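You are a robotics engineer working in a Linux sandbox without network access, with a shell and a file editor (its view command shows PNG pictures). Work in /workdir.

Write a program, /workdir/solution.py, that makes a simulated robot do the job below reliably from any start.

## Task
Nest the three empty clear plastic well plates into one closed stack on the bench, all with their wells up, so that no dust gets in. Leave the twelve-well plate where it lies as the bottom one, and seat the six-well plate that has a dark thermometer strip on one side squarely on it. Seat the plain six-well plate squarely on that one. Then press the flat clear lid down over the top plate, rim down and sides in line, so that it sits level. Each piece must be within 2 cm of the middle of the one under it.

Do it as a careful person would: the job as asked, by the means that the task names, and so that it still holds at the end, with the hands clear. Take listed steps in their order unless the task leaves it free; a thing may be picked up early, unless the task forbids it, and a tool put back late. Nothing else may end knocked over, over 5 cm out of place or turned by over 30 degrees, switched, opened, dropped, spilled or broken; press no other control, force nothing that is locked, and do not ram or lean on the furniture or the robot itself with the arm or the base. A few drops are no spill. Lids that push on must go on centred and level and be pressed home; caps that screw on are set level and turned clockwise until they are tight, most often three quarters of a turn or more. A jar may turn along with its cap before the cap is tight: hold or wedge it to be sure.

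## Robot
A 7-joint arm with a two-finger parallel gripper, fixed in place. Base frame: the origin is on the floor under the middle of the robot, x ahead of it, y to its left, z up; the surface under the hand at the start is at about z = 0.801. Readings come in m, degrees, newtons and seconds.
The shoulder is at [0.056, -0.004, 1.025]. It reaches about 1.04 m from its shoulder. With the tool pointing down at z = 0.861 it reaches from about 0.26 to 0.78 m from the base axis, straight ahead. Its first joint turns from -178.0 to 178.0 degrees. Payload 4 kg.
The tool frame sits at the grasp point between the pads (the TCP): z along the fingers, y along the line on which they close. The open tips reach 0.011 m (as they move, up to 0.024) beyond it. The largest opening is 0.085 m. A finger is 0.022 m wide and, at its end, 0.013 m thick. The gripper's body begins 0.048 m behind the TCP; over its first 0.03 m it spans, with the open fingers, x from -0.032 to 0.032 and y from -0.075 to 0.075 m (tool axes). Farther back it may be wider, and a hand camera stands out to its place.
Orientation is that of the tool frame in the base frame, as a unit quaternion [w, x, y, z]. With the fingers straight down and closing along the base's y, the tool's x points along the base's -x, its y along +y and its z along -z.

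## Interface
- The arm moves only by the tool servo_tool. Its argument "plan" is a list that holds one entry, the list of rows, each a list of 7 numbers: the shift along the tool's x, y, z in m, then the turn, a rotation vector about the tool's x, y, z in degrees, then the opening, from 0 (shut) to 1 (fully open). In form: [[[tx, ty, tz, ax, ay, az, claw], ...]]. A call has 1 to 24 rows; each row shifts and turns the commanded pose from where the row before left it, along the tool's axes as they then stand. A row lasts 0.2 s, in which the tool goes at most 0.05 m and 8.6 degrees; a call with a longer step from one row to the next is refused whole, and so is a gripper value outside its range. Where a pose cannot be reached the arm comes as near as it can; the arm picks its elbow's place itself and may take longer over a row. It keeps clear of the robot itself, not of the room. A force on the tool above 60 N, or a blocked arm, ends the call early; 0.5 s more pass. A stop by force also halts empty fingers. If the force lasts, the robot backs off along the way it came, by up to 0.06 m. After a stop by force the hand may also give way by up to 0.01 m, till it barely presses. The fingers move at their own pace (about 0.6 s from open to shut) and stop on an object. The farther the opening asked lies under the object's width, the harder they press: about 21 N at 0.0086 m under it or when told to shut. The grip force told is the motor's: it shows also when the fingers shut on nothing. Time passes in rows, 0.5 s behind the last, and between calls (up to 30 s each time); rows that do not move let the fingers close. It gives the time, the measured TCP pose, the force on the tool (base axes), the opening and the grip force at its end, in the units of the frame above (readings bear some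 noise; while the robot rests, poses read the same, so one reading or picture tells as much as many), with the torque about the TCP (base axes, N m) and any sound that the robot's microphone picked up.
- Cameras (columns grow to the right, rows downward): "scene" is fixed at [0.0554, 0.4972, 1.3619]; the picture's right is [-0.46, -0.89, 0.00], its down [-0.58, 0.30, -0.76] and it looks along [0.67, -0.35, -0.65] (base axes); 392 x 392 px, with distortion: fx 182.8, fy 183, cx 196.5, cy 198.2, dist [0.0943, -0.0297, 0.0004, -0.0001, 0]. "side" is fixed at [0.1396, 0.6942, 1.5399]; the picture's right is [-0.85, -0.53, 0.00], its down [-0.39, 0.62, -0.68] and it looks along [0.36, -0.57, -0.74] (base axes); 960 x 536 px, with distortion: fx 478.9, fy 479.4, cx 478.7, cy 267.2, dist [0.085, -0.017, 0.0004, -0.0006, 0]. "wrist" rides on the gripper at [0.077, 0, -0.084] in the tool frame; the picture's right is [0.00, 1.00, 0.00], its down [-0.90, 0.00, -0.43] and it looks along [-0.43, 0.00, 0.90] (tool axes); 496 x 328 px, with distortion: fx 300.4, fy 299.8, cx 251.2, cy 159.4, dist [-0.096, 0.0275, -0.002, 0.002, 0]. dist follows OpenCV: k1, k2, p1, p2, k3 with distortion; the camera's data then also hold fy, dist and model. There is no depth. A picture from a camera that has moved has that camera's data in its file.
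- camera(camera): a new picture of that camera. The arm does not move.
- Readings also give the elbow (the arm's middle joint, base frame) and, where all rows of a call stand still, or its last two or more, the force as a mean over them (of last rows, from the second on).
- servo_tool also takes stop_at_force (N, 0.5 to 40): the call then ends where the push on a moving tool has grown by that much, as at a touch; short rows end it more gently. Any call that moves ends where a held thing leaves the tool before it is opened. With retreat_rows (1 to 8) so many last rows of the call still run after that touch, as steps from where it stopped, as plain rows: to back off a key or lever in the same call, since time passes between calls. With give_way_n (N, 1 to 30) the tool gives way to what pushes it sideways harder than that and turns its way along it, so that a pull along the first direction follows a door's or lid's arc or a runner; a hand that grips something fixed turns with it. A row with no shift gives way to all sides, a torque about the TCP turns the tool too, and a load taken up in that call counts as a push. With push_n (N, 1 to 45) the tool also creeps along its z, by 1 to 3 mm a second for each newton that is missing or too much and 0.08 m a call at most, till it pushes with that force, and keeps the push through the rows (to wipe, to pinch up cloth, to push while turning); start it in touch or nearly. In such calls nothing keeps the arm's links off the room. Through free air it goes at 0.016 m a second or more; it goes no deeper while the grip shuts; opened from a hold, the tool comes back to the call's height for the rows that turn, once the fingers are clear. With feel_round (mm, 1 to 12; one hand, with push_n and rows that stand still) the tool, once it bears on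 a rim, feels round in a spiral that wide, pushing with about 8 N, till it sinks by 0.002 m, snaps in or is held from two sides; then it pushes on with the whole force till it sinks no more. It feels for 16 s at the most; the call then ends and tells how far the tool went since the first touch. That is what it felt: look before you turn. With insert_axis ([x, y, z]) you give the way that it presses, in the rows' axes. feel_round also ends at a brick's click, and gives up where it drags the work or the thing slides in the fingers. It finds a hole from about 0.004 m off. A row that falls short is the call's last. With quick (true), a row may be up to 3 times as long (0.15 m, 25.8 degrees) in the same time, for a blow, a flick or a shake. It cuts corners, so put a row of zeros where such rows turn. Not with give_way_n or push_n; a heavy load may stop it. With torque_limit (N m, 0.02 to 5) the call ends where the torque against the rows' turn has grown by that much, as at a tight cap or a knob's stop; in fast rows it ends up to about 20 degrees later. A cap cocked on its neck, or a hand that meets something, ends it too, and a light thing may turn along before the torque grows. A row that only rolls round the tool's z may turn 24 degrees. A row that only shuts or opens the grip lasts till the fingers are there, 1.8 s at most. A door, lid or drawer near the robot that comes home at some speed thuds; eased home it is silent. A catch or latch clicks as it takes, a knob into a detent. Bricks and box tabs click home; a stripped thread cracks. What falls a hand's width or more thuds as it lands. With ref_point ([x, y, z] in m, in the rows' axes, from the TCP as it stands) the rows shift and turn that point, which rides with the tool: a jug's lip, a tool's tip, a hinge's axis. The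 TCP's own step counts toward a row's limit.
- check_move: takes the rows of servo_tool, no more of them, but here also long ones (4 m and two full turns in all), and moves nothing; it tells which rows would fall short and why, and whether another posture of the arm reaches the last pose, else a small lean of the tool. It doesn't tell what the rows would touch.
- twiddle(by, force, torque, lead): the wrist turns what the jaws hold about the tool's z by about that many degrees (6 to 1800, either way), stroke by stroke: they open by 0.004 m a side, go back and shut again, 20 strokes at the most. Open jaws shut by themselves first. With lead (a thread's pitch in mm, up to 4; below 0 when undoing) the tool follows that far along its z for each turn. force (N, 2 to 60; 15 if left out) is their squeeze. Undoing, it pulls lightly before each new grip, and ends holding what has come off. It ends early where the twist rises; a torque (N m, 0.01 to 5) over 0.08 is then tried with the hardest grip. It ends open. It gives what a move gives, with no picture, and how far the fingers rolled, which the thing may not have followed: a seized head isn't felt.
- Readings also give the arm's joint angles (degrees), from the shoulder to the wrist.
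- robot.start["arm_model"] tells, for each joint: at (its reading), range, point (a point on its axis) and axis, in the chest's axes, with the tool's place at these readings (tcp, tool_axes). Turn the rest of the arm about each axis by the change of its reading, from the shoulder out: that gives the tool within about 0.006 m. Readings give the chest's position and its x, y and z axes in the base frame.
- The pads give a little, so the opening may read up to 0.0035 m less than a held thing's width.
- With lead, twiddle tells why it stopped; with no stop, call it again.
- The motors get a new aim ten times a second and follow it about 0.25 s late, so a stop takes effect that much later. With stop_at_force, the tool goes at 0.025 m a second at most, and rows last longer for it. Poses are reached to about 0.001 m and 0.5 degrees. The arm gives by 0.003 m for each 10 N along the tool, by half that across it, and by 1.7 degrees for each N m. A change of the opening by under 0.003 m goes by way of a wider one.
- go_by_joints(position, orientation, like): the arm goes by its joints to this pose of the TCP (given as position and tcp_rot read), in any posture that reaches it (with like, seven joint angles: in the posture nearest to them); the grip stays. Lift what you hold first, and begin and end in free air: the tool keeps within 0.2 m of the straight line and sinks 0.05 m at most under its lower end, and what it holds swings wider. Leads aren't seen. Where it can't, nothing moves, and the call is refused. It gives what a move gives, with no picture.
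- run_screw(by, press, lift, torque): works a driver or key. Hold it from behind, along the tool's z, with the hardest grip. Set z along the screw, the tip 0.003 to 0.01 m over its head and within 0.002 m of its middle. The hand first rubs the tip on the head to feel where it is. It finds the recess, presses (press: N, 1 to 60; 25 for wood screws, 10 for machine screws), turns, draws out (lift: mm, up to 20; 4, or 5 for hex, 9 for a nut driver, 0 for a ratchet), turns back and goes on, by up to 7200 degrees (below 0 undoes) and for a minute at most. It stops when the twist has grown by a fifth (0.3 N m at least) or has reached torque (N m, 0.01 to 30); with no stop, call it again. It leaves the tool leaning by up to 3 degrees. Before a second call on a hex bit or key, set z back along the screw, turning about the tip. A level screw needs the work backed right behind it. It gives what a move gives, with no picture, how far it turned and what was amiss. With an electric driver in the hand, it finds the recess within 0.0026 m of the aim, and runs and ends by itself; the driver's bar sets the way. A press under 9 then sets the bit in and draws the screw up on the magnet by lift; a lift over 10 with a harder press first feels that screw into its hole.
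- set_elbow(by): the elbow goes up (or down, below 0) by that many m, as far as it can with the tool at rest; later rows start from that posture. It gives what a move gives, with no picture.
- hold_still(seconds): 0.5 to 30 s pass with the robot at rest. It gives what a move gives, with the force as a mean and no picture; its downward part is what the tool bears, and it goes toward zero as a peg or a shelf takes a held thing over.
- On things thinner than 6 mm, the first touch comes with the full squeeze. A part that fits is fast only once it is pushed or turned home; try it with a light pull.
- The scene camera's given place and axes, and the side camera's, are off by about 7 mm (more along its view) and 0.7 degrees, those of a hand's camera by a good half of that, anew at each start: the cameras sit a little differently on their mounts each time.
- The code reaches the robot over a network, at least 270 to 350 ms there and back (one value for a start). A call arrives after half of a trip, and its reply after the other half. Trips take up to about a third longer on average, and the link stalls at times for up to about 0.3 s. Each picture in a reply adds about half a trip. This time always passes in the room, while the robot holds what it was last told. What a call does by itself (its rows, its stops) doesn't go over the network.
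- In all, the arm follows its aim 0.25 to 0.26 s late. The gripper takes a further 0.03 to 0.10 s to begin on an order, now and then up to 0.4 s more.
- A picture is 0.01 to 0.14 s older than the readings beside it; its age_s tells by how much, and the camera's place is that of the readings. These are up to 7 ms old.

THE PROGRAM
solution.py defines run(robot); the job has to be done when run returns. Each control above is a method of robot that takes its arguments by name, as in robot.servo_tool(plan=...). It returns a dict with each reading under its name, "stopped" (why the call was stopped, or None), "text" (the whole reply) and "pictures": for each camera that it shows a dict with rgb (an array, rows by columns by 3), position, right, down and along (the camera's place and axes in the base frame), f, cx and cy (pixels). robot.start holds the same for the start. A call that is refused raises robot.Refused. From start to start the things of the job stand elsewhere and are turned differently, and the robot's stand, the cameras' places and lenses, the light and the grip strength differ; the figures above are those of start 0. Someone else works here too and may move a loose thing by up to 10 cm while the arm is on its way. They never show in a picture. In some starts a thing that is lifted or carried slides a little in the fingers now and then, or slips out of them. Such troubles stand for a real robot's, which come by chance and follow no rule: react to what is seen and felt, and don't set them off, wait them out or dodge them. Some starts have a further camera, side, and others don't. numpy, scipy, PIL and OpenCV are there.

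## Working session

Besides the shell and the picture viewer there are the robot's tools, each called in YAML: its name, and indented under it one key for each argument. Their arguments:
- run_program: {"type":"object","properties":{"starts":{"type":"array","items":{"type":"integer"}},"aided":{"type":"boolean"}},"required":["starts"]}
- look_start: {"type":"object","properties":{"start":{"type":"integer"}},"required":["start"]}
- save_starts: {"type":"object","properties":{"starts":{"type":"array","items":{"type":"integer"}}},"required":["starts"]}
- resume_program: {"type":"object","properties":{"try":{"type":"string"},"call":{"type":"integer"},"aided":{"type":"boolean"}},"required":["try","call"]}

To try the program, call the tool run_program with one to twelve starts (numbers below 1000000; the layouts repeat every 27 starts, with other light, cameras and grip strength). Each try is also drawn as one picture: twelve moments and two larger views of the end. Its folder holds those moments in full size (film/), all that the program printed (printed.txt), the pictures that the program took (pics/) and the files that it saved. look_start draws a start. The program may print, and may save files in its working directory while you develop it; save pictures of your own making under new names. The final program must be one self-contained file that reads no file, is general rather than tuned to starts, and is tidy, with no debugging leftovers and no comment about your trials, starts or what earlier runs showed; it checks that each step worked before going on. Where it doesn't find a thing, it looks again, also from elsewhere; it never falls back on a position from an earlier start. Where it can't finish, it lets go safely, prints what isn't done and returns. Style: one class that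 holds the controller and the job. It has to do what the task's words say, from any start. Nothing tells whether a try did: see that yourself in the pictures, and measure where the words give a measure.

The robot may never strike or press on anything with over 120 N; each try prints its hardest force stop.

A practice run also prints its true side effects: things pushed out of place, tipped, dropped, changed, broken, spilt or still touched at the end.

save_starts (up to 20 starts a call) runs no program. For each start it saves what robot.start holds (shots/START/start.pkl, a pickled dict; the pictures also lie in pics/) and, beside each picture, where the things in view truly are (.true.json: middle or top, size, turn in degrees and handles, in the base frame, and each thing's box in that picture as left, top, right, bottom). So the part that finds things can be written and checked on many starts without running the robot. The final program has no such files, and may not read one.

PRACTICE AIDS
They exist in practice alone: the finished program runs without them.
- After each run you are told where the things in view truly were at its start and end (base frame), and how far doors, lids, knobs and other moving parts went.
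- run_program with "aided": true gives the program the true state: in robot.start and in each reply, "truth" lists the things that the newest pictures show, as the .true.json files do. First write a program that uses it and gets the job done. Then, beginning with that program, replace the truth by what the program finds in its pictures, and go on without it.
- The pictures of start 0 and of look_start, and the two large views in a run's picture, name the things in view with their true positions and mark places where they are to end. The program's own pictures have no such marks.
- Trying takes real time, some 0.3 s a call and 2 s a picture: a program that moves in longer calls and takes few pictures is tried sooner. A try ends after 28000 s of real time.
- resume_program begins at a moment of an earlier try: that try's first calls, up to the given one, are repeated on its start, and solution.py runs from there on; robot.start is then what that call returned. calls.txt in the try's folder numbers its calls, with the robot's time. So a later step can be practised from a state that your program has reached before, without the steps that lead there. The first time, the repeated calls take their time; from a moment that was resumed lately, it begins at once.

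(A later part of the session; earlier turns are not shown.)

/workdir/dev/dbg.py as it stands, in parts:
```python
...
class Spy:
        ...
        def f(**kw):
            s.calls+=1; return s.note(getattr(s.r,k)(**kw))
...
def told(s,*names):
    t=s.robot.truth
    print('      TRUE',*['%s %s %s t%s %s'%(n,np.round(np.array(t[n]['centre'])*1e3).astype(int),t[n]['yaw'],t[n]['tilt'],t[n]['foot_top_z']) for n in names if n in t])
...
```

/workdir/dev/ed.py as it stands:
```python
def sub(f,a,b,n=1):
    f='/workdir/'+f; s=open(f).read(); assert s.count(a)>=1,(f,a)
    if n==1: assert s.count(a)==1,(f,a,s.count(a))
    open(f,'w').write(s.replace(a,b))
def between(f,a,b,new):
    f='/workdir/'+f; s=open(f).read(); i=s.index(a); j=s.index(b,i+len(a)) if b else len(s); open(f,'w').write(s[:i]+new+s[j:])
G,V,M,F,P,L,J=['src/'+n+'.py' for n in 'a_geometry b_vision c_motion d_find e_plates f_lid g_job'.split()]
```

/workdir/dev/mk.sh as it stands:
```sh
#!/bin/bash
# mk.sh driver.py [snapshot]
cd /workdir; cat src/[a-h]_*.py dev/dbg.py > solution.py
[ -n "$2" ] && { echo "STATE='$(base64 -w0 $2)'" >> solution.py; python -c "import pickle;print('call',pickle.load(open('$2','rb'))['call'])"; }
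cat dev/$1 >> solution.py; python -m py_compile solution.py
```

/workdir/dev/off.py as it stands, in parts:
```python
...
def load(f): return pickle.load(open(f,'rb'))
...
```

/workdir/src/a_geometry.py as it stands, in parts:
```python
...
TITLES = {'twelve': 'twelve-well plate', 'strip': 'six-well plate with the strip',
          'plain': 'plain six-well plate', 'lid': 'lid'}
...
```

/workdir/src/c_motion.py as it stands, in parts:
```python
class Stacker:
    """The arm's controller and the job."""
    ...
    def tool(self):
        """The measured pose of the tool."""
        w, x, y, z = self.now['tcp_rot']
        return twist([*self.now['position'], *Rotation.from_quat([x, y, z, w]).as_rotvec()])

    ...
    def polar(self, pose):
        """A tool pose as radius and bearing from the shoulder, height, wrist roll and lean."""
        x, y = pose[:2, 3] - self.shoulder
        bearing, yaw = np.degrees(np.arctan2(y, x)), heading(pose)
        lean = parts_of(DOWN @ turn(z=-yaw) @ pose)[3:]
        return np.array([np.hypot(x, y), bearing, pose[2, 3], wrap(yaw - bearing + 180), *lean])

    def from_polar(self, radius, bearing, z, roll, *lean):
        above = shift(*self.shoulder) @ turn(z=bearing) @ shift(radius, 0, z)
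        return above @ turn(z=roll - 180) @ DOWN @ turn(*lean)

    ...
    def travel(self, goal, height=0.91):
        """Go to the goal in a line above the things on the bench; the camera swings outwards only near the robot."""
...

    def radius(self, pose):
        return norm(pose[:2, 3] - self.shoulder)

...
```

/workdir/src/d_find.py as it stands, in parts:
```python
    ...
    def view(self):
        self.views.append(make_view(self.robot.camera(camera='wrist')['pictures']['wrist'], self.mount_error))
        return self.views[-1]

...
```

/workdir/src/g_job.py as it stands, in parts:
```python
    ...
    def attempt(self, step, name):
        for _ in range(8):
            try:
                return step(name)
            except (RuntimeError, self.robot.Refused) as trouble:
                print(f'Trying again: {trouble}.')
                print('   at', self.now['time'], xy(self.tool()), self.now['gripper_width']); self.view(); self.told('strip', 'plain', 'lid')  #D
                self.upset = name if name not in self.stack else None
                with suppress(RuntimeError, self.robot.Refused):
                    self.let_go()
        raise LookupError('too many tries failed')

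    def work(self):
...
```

```bash
cd /workdir; python - <<'E'
import pickle,glob,numpy as np
np.set_printoptions(suppress=True,precision=3,linewidth=170)
for n in list(range(40,120)):
    s=pickle.load(open(f'shots/{n}/start.pkl','rb'))
    print(n,s['joint angles'],np.round(s['position'],2),np.round(s['tcp_rot'],2), s['chest position'][2])
E
```

```text
40 [-30.9, 24.8, -64.8, 89.1, 22.6, 80.5, 144.4] [0.45 0.09 1.05] [0. 0. 1. 0.] 1.0249
41 [14.4, 27.7, -25.0, 74.1, 11.5, 80.6, 141.3] [0.49 0.24 1.04] [0. 0. 1. 0.] 1.025
42 [11.8, 22.6, 39.9, 81.3, -14.4, 81.3, -151.9] [ 0.5  -0.11  1.05] [ 0. -0.  1.  0.] 1.0248
43 [55.1, 16.2, -5.0, 83.4, 1.4, 80.5, 119.8] [0.28 0.37 1.07] [0. 0. 1. 0.] 1.0247
44 [36.0, 13.4, -7.8, 86.5, 1.8, 80.2, 136.2] [0.36 0.27 1.07] [0. 0. 1. 0.] 1.0246
45 [6.1, 28.2, 41.6, 77.8, -18.6, 80.8, -145.0] [ 0.52 -0.16  1.03] [0. 0. 1. 0.] 1.0249
46 [-16.3, 19.3, -52.0, 87.3, 15.3, 80.8, 143.4] [0.43 0.15 1.07] [0. 0. 1. 0.] 1.0249
47 [-47.5, 43.0, -95.3, 87.9, 43.0, 95.1, 135.0] [0.46 0.01 1.06] [0. 0. 1. 0.] 1.0248
48 [58.6, 14.6, -3.0, 80.7, 0.8, 84.7, 118.4] [0.26 0.37 1.09] [0. 0. 1. 0.] 1.0247
49 [55.3, 17.2, -1.5, 90.2, 0.5, 72.6, 123.1] [0.29 0.35 1.02] [0. 0. 1. 0.] 1.025
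50 [-19.0, 34.5, -52.1, 79.4, 27.0, 79.0, 146.8] [0.53 0.09 1.01] [0. 0. 1. 0.] 1.0247
51 [48.6, 16.6, -2.2, 91.2, 0.7, 72.2, 129.1] [0.33 0.32 1.02] [0. 0. 1. 0.] 1.0249
52 [15.2, 27.5, -24.6, 73.3, 11.2, 81.5, 141.1] [0.48 0.25 1.04] [0. 0. 1. 0.] 1.0246
53 [-38.6, 24.4, -63.6, 90.3, 22.1, 79.1, 152.8] [0.46 0.03 1.04] [0. 0. 1. 0.] 1.0248
54 [36.9, 13.6, -7.5, 100.3, 1.9, 66.2, 135.0] [0.34 0.26 1.  ] [0. 0. 1. 0.] 1.0248
55 [9.4, 29.0, 42.9, 80.2, -19.7, 78.4, -146.3] [ 0.53 -0.14  1.02] [0. 0. 1. 0.] 1.0248
56 [55.4, 15.4, -0.5, 82.5, 0.1, 82.0, 124.1] [0.3  0.35 1.08] [0. 0. 1. 0.] 1.0248
57 [-21.2, 13.3, 21.0, 80.5, -4.7, 87.0, -138.0] [ 0.39 -0.25  1.11] [ 0. -0.  1.  0.] 1.0247
58 [-32.7, 24.0, -57.6, 83.1, 20.2, 83.9, 155.3] [0.48 0.04 1.07] [0. 0. 1. 0.] 1.0248
59 [32.4, 45.0, 83.3, 79.3, -44.7, 92.8, -134.6] [ 0.55 -0.07  1.02] [ 0. -0.  1.  0.] 1.0247
60 [51.1, 21.3, 0.0, 83.7, 0.0, 75.0, 128.9] [0.35 0.36 1.03] [0. 0. 1. 0.] 1.0247
61 [17.1, 28.8, 44.2, 79.8, -20.0, 79.2, -152.7] [ 0.54 -0.08  1.02] [0. 0. 1. 0.] 1.0249
62 [-3.8, 13.2, 23.2, 88.3, -5.2, 79.6, -152.6] [ 0.44 -0.15  1.07] [0. 0. 1. 0.] 1.0248
63 [-14.6, 23.5, -50.8, 82.7, 18.2, 82.3, 143.7] [0.46 0.14 1.06] [0. 0. 1. 0.] 1.0249
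64 [48.8, 16.9, -2.1, 92.0, 0.7, 71.1, 129.0] [0.33 0.32 1.02] [0. 0. 1. 0.] 1.0248
65 [17.5, 27.6, -22.7, 74.8, 10.5, 79.6, 140.2] [0.48 0.26 1.03] [0. 0. 1. 0.] 1.0248
66 [-23.6, 23.8, -63.4, 87.0, 21.4, 82.3, 139.3] [0.44 0.13 1.06] [0. 0. 1. 0.] 1.025
67 [-43.8, 32.0, -74.2, 78.6, 30.7, 91.4, 153.1] [ 0.49 -0.01  1.09] [0. 0. 1. 0.] 1.0248
68 [23.8, 13.7, -13.8, 79.8, 3.2, 86.8, 142.7] [0.4  0.23 1.11] [0. 0. 1. 0.] 1.0249
69 [68.3, 17.3, 0.2, 83.0, -0.1, 79.7, 111.9] [0.22 0.4  1.06] [0. 0. 1. 0.] 1.0247
70 [5.7, 27.9, 43.4, 82.4, -19.2, 77.3, -141.3] [ 0.5  -0.17  1.01] [ 0. -0.  1.  0.] 1.0248
71 [-10.4, 28.1, 33.7, 78.8, -15.5, 77.7, -135.8] [ 0.48 -0.25  1.02] [0. 0. 1. 0.] 1.0247
72 [63.5, 13.0, -2.2, 81.4, 0.5, 85.5, 114.3] [0.23 0.37 1.1 ] [0. 0. 1. 0.] 1.0247
73 [1.4, 28.3, 40.2, 78.1, -18.1, 80.0, -141.5] [ 0.51 -0.19  1.03] [ 0. -0.  1.  0.] 1.0249
74 [121.6, -43.4, 78.8, 88.0, 43.1, 99.1, 141.6] [ 0.46 -0.04  1.08] [0. 0. 1. 0.] 1.0246
75 [14.3, 24.6, 47.3, 79.7, -17.9, 83.4, -147.6] [ 0.5  -0.12  1.06] [0. 0. 1. 0.] 1.0249
76 [51.2, 21.4, 0.1, 84.1, 0.0, 74.4, 128.9] [0.35 0.36 1.02] [0. 0. 1. 0.] 1.0248
77 [128.5, -47.5, 80.3, 87.2, 47.4, 99.0, 137.0] [ 0.48 -0.02  1.06] [0. 0. 1. 0.] 1.0248
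78 [-24.8, 24.0, -64.7, 85.8, 21.7, 83.9, 139.7] [0.44 0.13 1.07] [0. 0. 1. 0.] 1.0249
79 [63.2, 17.7, 0.1, 88.6, 0.0, 73.7, 116.9] [0.25 0.38 1.03] [0. 0. 1. 0.] 1.0247
80 [18.4, 27.2, 44.4, 81.5, -19.0, 78.9, -153.5] [ 0.53 -0.08  1.02] [ 0. -0.  1.  0.] 1.0247
81 [-7.1, 12.8, -42.8, 93.4, 8.9, 77.3, 143.1] [0.39 0.17 1.06] [0. 0. 1. 0.] 1.0248
82 [-34.8, 23.0, -63.7, 85.8, 20.6, 84.0, 150.8] [0.46 0.06 1.07] [0. 0. 1. 0.] 1.0249
83 [39.7, 26.1, -2.4, 70.3, 1.1, 83.7, 138.0] [0.43 0.33 1.06] [0. 0. 1. 0.] 1.0248
84 [120.5, -43.8, 79.3, 89.2, 43.4, 97.9, 142.3] [ 0.46 -0.05  1.07] [0. 0. 1. 0.] 1.0247
85 [-21.2, 24.9, 25.1, 76.9, -10.4, 80.4, -134.0] [ 0.45 -0.29  1.04] [0. 0. 1. 0.] 1.0248
86 [-19.3, 13.4, 23.0, 80.6, -5.2, 87.0, -138.0] [ 0.39 -0.24  1.11] [ 0. -0.  1.  0.] 1.0247
87 [7.2, 9.4, 33.9, 88.1, -5.2, 84.1, -153.1] [ 0.41 -0.13  1.1 ] [0. 0. 1. 0.] 1.0247
88 [24.0, 13.8, -13.8, 79.8, 3.3, 86.8, 142.4] [0.4  0.23 1.11] [0. 0. 1. 0.] 1.0248
89 [55.3, 10.6, -0.2, 84.2, 0.0, 85.2, 124.5] [0.28 0.32 1.1 ] [0. 0. 1. 0.] 1.0249
90 [62.0, 15.6, -0.2, 89.9, 0.0, 74.5, 117.8] [0.25 0.37 1.04] [-0.  0.  1.  0.] 1.025
91 [-26.1, 33.5, -54.6, 82.7, 27.5, 77.7, 150.3] [0.53 0.05 1.01] [0. 0. 1. 0.] 1.0248
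92 [59.4, 15.9, -1.9, 80.3, 0.5, 83.8, 118.7] [0.27 0.37 1.09] [0. 0. 1. 0.] 1.0249
93 [5.7, 14.5, 30.1, 80.4, -7.2, 87.0, -155.9] [ 0.46 -0.12  1.1 ] [0. 0. 1. 0.] 1.0248
94 [-42.4, 35.0, -88.3, 81.3, 35.3, 96.1, 138.8] [0.46 0.04 1.1 ] [0. 0. 1. 0.] 1.025
95 [45.7, 21.9, 0.2, 68.0, -0.1, 90.0, 134.5] [0.39 0.34 1.11] [0. 0. 1. 0.] 1.0248
96 [2.2, 10.0, 32.2, 85.5, -5.3, 86.1, -150.1] [ 0.41 -0.15  1.11] [0. 0. 1. 0.] 1.0247
97 [59.8, 25.6, 0.5, 79.5, -0.2, 74.9, 120.7] [0.31 0.42 1.01] [0. 0. 1. 0.] 1.0248
98 [43.5, 12.4, -6.5, 97.2, 1.5, 70.5, 129.7] [0.31 0.29 1.02] [0. 0. 1. 0.] 1.0249
99 [-4.0, 25.6, -39.3, 78.9, 16.1, 81.1, 145.0] [0.49 0.16 1.05] [0. 0. 1. 0.] 1.0246
100 [118.5, -42.5, 79.5, 87.2, 42.4, 99.1, 145.6] [ 0.46 -0.06  1.08] [0. 0. 1. 0.] 1.0248
101 [-22.5, 26.7, 24.3, 74.6, -10.8, 80.9, -133.9] [ 0.45 -0.3   1.04] [0. 0. 1. 0.] 1.0249
102 [53.0, 16.4, -2.2, 87.9, 0.7, 75.8, 124.6] [0.3  0.35 1.04] [0. 0. 1. 0.] 1.0248
103 [0.2, 15.6, -31.7, 85.6, 8.2, 81.1, 147.7] [0.43 0.17 1.07] [ 0. -0.  1.  0.] 1.0247
104 [-3.4, 18.2, -37.4, 91.9, 11.4, 73.8, 144.2] [0.43 0.17 1.03] [ 0. -0.  1.  0.] 1.0248
105 [-40.4, 25.5, -64.3, 92.1, 23.4, 77.4, 153.1] [0.46 0.02 1.03] [0. 0. 1. 0.] 1.0248
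106 [22.8, 22.3, 42.2, 89.2, -15.4, 74.4, -158.5] [ 0.5  -0.05  1.02] [0. 0. 1. 0.] 1.0249
107 [-6.7, 19.5, -40.7, 79.2, 12.6, 85.9, 146.7] [0.45 0.15 1.09] [0. 0. 1. 0.] 1.0249
108 [64.1, 16.7, -1.9, 81.5, 0.6, 81.7, 114.0] [0.24 0.39 1.07] [0. 0. 1. 0.] 1.0246
109 [46.0, 37.5, 90.0, 96.0, -37.7, 85.2, -132.2] [ 0.46 -0.05  1.02] [ 0. -0.  1.  0.] 1.0248
110 [45.7, 13.3, -6.1, 92.0, 1.5, 74.8, 128.0] [0.31 0.31 1.04] [0. 0. 1. 0.] 1.0248
111 [-22.4, 26.3, 24.6, 71.6, -10.7, 84.3, -134.2] [ 0.46 -0.3   1.06] [0. 0. 1. 0.] 1.0247
112 [-3.1, 17.9, -36.8, 91.3, 11.0, 74.5, 144.7] [0.43 0.17 1.03] [0. 0. 1. 0.] 1.0247
113 [-2.3, 12.1, 18.5, 83.5, -3.8, 85.0, -159.3] [ 0.45 -0.11  1.1 ] [0. 0. 1. 0.] 1.0247
114 [-46.1, 39.2, -92.3, 84.9, 39.4, 95.4, 137.6] [0.46 0.02 1.08] [0. 0. 1. 0.] 1.0248
115 [-44.4, 35.0, -88.3, 81.3, 35.2, 96.1, 140.7] [0.46 0.03 1.1 ] [0. 0. 1. 0.] 1.0248
116 [66.9, 19.1, -1.4, 84.8, 0.5, 76.1, 111.7] [0.23 0.41 1.04] [0. 0. 1. 0.] 1.025
117 [61.5, 23.3, -2.2, 80.6, 0.9, 76.2, 116.3] [0.27 0.42 1.03] [0. 0. 1. 0.] 1.0248
118 [-40.9, 40.8, -72.8, 83.5, 38.9, 83.9, 148.2] [ 0.52 -0.02  1.01] [0. 0. 1. 0.] 1.0248
119 [-25.2, 30.5, -63.3, 81.6, 27.1, 84.3, 142.6] [0.49 0.1  1.05] [0. 0. 1. 0.] 1.0248
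```

```bash
cd /workdir; python - <<'E'
exec(open('dev/ed.py').read())
sub(M,'''    def radius(self, pose):''','''    def take_posture(self):
        """Turn the shoulder towards the hand if it faces away, where the joints would soon meet their limits."""
        bearing, joints = self.polar(self.aim)[1], self.now['joint angles']
        if abs(joints[0] - bearing) < 75 and joints[5] > 0:
            return
        roll = np.clip(self.roll(), -150, 150)
        self.travel(self.from_polar(0.32, bearing, 1.14, roll, 0, 0, 0))     # here the upper arm stands upright
        print('   POSTURE', self.now['joint angles'])  #D
        self.now = self.robot.go_by_joints(position=self.now['position'], orientation=self.now['tcp_rot'],
                                           like=[bearing, 5, 0, 90, 0, 85, roll])
        print('   POSTURE', self.now['joint angles'], self.now['text'])  #D
        self.aim = self.tool()

    def radius(self, pose):''')
sub(J,'''                return step(name)''','''                self.take_posture()
                return step(name)''')
E
cat > dev/g10.py <<'E'
def run(robot):
    s=Stacker(Spy(robot)); s.attempt(s.calibrate,'twelve'); print(s.now['joint angles'])
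E
dev/mk.sh g10.py
```

```text
(no output)
```

run_program:
  starts: [1001,77,100]
  aided: true

```text
start 1001: the program ran to its end; ended at 47 s after 22 calls; force stops 0; side effects: none; picture: runs/052_start1001/film.png
truly, at the start (base frame, m): six-well plate with thermometer strip middle [0.483, 0.509, 0.81], turned -61.0 degrees; twelve-well plate middle [0.494, 0.078, 0.81], turned -171.0 degrees; six-well plate middle [0.666, 0.139, 0.81], turned 46.0 degrees; well plate lid middle [0.687, -0.175, 0.805], turned -109.0 degrees; labeller power switch middle [0.622, 0.267, 0.839], turned to 60.0 degrees (shut 0.0, open 60.0); reset button middle [0.595, 0.293, 0.834], slid to -0.0 (shut 0.0, open 0.004); feed button middle [0.569, 0.319, 0.834], slid to -0.0 (shut 0.0, open 0.004)
truly, at the end (base frame, m): six-well plate with thermometer strip middle [0.483, 0.509, 0.81], turned -61.0 degrees; twelve-well plate middle [0.494, 0.078, 0.81], turned -171.0 degrees; six-well plate middle [0.666, 0.139, 0.81], turned 46.0 degrees; well plate lid middle [0.687, -0.175, 0.805], turned -109.0 degrees; labeller power switch middle [0.622, 0.267, 0.839], turned to 60.0 degrees (shut 0.0, open 60.0); reset button middle [0.595, 0.293, 0.834], slid to -0.0 (shut 0.0, open 0.004); feed button middle [0.569, 0.319, 0.834], slid to -0.0 (shut 0.0, open 0.004); apply button middle [0.542, 0.346, 0.834], slid to -0.0 (shut 0.0, open 0.004)
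truly, parts that move: labeller power switch turns from 0 (shut) to 60 (open) degrees: 60 at the start, 60 to 60 on the way, 60 at the end; reset button slides from 0 (shut) to 4 (open) mm: -0 at the start, -0 to -0 on the way, -0 at the end; feed button slides from 0 (shut) to 4 (open) mm: -0 at the start, -0 to -0 on the way, -0 at the end; apply button slides from 0 (shut) to 4 (open) mm: -0 at the start, -0 to -0 on the way, -0 at the end; print head lever turns from 0 (shut) to 85 (open) degrees: -0 at the start, -0 to -0 on the way, -0 at the end; printer cover turns from 0 (shut) to 165 (open) degrees: -0 at the start, -0 to -0 on the way, -0 at the end; read button slides from 0 (shut) to 4 (open) mm: -0 at the start, -0 to -0 on the way, -0 at the end
   POSTURE [91.4, -10.6, 82.4, 90.0, 10.6, 91.2, 137.5]
   POSTURE [27.4, 0.3, 30.8, 89.2, 0.1, 90.3, 149.8] time: 10.1
position: [0.3831, -0.0165, 1.1386]
tcp_rot: [0.002, 0.289, 0.957, -0.002]
wrist_force: [-1.1, 0.4, -0.8]
moment: [-0.01, -0.02, 0.01]
gripper_width: 0.085
gripper_force: 0.1
joint angles: [27.4, 0.3, 30.8, 89.2, 0.1, 90.3, 149.8]
elbow: [0.0694, -0.0042, 1.448]
chest position: [0.0, 0.0002, 1.0249]
chest axes: [[1.0, 0.0, 0.0], [0.0, 1.0, 0.0], [0.0, 0.0, 1.0]]
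   inspect twelve 0.72 [490.4  79.  800.    9.3] t0
   cal [-0.47 -3.5  -0.84] [-0.26  0.38  0.07] [0.64 0.52 0.59 0.71]
[23.4, 27.9, 18.9, 101.9, -11.2, 51.9, -154.7]

start 77: the program ran to its end; ended at 37 s after 15 calls; force stops 0; side effects: none; picture: runs/052_start77/film.png
truly, at the start (base frame, m): six-well plate with thermometer strip middle [0.375, 0.453, 0.81], turned 112.0 degrees; twelve-well plate middle [0.358, 0.151, 0.81], turned 116.0 degrees; six-well plate middle [0.667, 0.13, 0.81], turned 128.0 degrees; well plate lid middle [0.713, -0.208, 0.805], turned -113.0 degrees; labeller power switch middle [0.586, 0.231, 0.839], turned to 60.0 degrees (shut 0.0, open 60.0); reset button middle [0.56, 0.258, 0.834], slid to -0.0 (shut 0.0, open 0.004); feed button middle [0.533, 0.284, 0.834], slid to -0.0 (shut 0.0, open 0.004); apply button middle [0.507, 0.311, 0.834], slid to -0.0 (shut 0.0, open 0.004)
truly, at the end (base frame, m): six-well plate with thermometer strip middle [0.375, 0.453, 0.81], turned 112.0 degrees; twelve-well plate middle [0.358, 0.151, 0.81], turned 116.0 degrees; six-well plate middle [0.667, 0.13, 0.81], turned 128.0 degrees; well plate lid middle [0.713, -0.208, 0.805], turned -113.0 degrees; apply button middle [0.507, 0.311, 0.834], slid to -0.0 (shut 0.0, open 0.004); feed button middle [0.533, 0.284, 0.834], slid to -0.0 (shut 0.0, open 0.004); reset button middle [0.56, 0.258, 0.834], slid to -0.0 (shut 0.0, open 0.004); labeller power switch middle [0.586, 0.231, 0.839], turned to 60.0 degrees (shut 0.0, open 60.0); printer cover middle [0.608, 0.485, 1.012], turned to -0.0 degrees (shut 0.0, open 165.0)
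truly, parts that move: labeller power switch turns from 0 (shut) to 60 (open) degrees: 60 at the start, 60 to 60 on the way, 60 at the end; reset button slides from 0 (shut) to 4 (open) mm: -0 at the start, -0 to -0 on the way, -0 at the end; feed button slides from 0 (shut) to 4 (open) mm: -0 at the start, -0 to -0 on the way, -0 at the end; apply button slides from 0 (shut) to 4 (open) mm: -0 at the start, -0 to -0 on the way, -0 at the end; print head lever turns from 0 (shut) to 85 (open) degrees: -0 at the start, -0 to -0 on the way, -0 at the end; printer cover turns from 0 (shut) to 165 (open) degrees: -0 at the start, -0 to -0 on the way, -0 at the end; ribbon take-up knob turns from 0 (shut) to 360 (open) degrees: 0 at the start, 0 to 0 on the way, 0 at the end; ribbon supply knob turns from 0 (shut) to 360 (open) degrees: 0 at the start, 0 to 0 on the way, 0 at the end
   POSTURE [91.6, -8.1, 85.6, 89.6, 8.2, 91.1, 141.0]
   POSTURE [2.8, 1.2, 5.5, 88.2, 0.1, 90.6, 149.8] time: 10.2
position: [0.3837, -0.0144, 1.1391]
tcp_rot: [0.0, 0.284, 0.959, -0.002]
wrist_force: [0.5, -0.3, -0.2]
moment: [0.04, 0.02, 0.0]
gripper_width: 0.0849
gripper_force: 0.1
joint angles: [2.8, 1.2, 5.5, 88.2, 0.1, 90.6, 149.8]
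elbow: [0.0701, -0.0056, 1.4461]
chest position: [-0.0001, -0.0, 1.0248]
chest axes: [[1.0, 0.0, 0.0], [0.0, 1.0, 0.0], [0.0, 0.0, 1.0]]
   inspect twelve 0.84 [358.2 154.8 800.  116. ] t0
   cal [-1.37  0.61  6.86] [ 0.11 -0.35 -0.35] [0.79 0.69 0.78 0.78]
[17.5, 17.4, -12.4, 119.6, 5.4, 43.6, 158.8]

start 100: the program ran to its end; ended at 36 s after 15 calls; force stops 0; side effects: none; picture: runs/052_start100/film.png
truly, at the start (base frame, m): six-well plate with thermometer strip middle [0.494, 0.418, 0.81], turned -21.0 degrees; twelve-well plate middle [0.53, 0.115, 0.81], turned -40.0 degrees; six-well plate middle [0.688, 0.154, 0.811], turned 52.0 degrees; well plate lid middle [0.669, -0.08, 0.805], turned -135.0 degrees; labeller power switch middle [0.657, 0.231, 0.839], turned to 60.0 degrees (shut 0.0, open 60.0); reset button middle [0.631, 0.258, 0.834], slid to -0.0 (shut 0.0, open 0.004)
truly, at the end (base frame, m): six-well plate with thermometer strip middle [0.494, 0.418, 0.81], turned -21.0 degrees; twelve-well plate middle [0.53, 0.115, 0.81], turned -40.0 degrees; six-well plate middle [0.688, 0.154, 0.811], turned 52.0 degrees; well plate lid middle [0.669, -0.08, 0.805], turned -135.0 degrees; labeller power switch middle [0.657, 0.231, 0.839], turned to 60.0 degrees (shut 0.0, open 60.0); reset button middle [0.631, 0.258, 0.834], slid to -0.0 (shut 0.0, open 0.004); feed button middle [0.604, 0.284, 0.834], slid to -0.0 (shut 0.0, open 0.004); apply button middle [0.578, 0.311, 0.834], slid to -0.0 (shut 0.0, open 0.004); printer cover middle [0.679, 0.485, 1.012], turned to -0.0 degrees (shut 0.0, open 165.0); liner rewind knob middle [0.71, 0.528, 0.916], turned to 0.0 degrees (shut 0.0, open 360.0)
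truly, parts that move: labeller power switch turns from 0 (shut) to 60 (open) degrees: 60 at the start, 60 to 60 on the way, 60 at the end; reset button slides from 0 (shut) to 4 (open) mm: -0 at the start, -0 to -0 on the way, -0 at the end; apply button slides from 0 (shut) to 4 (open) mm: -0 at the start, -0 to -0 on the way, -0 at the end; feed button slides from 0 (shut) to 4 (open) mm: -0 at the start, -0 to -0 on the way, -0 at the end; print head lever turns from 0 (shut) to 85 (open) degrees: -0 at the start, -0 to -0 on the way, -0 at the end; printer cover turns from 0 (shut) to 165 (open) degrees: -0 at the start, -0 to -0 on the way, -0 at the end; liner rewind knob turns from 0 (shut) to 360 (open) degrees: 0 at the start, 0 to 0 on the way, 0 at the end
   POSTURE [86.9, -10.9, 83.6, 89.7, 10.8, 91.6, 137.6]
   POSTURE [-10.1, 1.3, -0.9, 88.1, -0.1, 90.5, 149.9] time: 9.9
position: [0.3804, -0.0493, 1.1392]
tcp_rot: [0.001, 0.335, 0.942, 0.002]
wrist_force: [-0.2, 0.5, 0.6]
moment: [-0.01, 0.01, 0.01]
gripper_width: 0.0853
gripper_force: 0.1
joint angles: [-10.1, 1.3, -0.9, 88.1, -0.1, 90.5, 149.9]
elbow: [0.0657, -0.0078, 1.4434]
chest position: [-0.0, 0.0002, 1.0248]
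chest axes: [[1.0, 0.0, 0.0], [0.0, 1.0, 0.0], [0.0, 0.0, 1.0]]
   inspect twelve 0.74 [529.6 117.2 800.  140.6] t0
   cal [ 0.52  0.53 -0.35] [-0.22 -0.36  0.21] [0.78 0.68 0.73 0.74]
[2.8, 34.1, -17.4, 91.8, 11.8, 56.0, 154.7]
```

```bash
cd /workdir; python - <<'E'
exec(open('dev/ed.py').read())
between(M,"        print('   POSTURE', self.now['joint angles'])  #D","    def radius",'''        with suppress(self.robot.Refused):
            self.now = self.robot.go_by_joints(position=self.now['position'], orientation=self.now['tcp_rot'],
                                               like=[bearing, 5, 0, 90, 0, 85, roll])
        print('   POSTURE', self.now['joint angles'])  #D
        self.aim = self.tool()

''')
E
cat > dev/quiet.py <<'E'
import builtins
def print(*a):
    t=' '.join(str(x) for x in a)
    with open('log.txt','a') as f: f.write(t+'\n')
    if t.startswith(('Trying','Not fin','The stack')): builtins.print(t)
def run(robot):
    s=Stacker(Spy(robot)); s.work(); s.view(); s.told(*TITLES)
E
dev/mk.sh quiet.py
```

```text
(no output)
```

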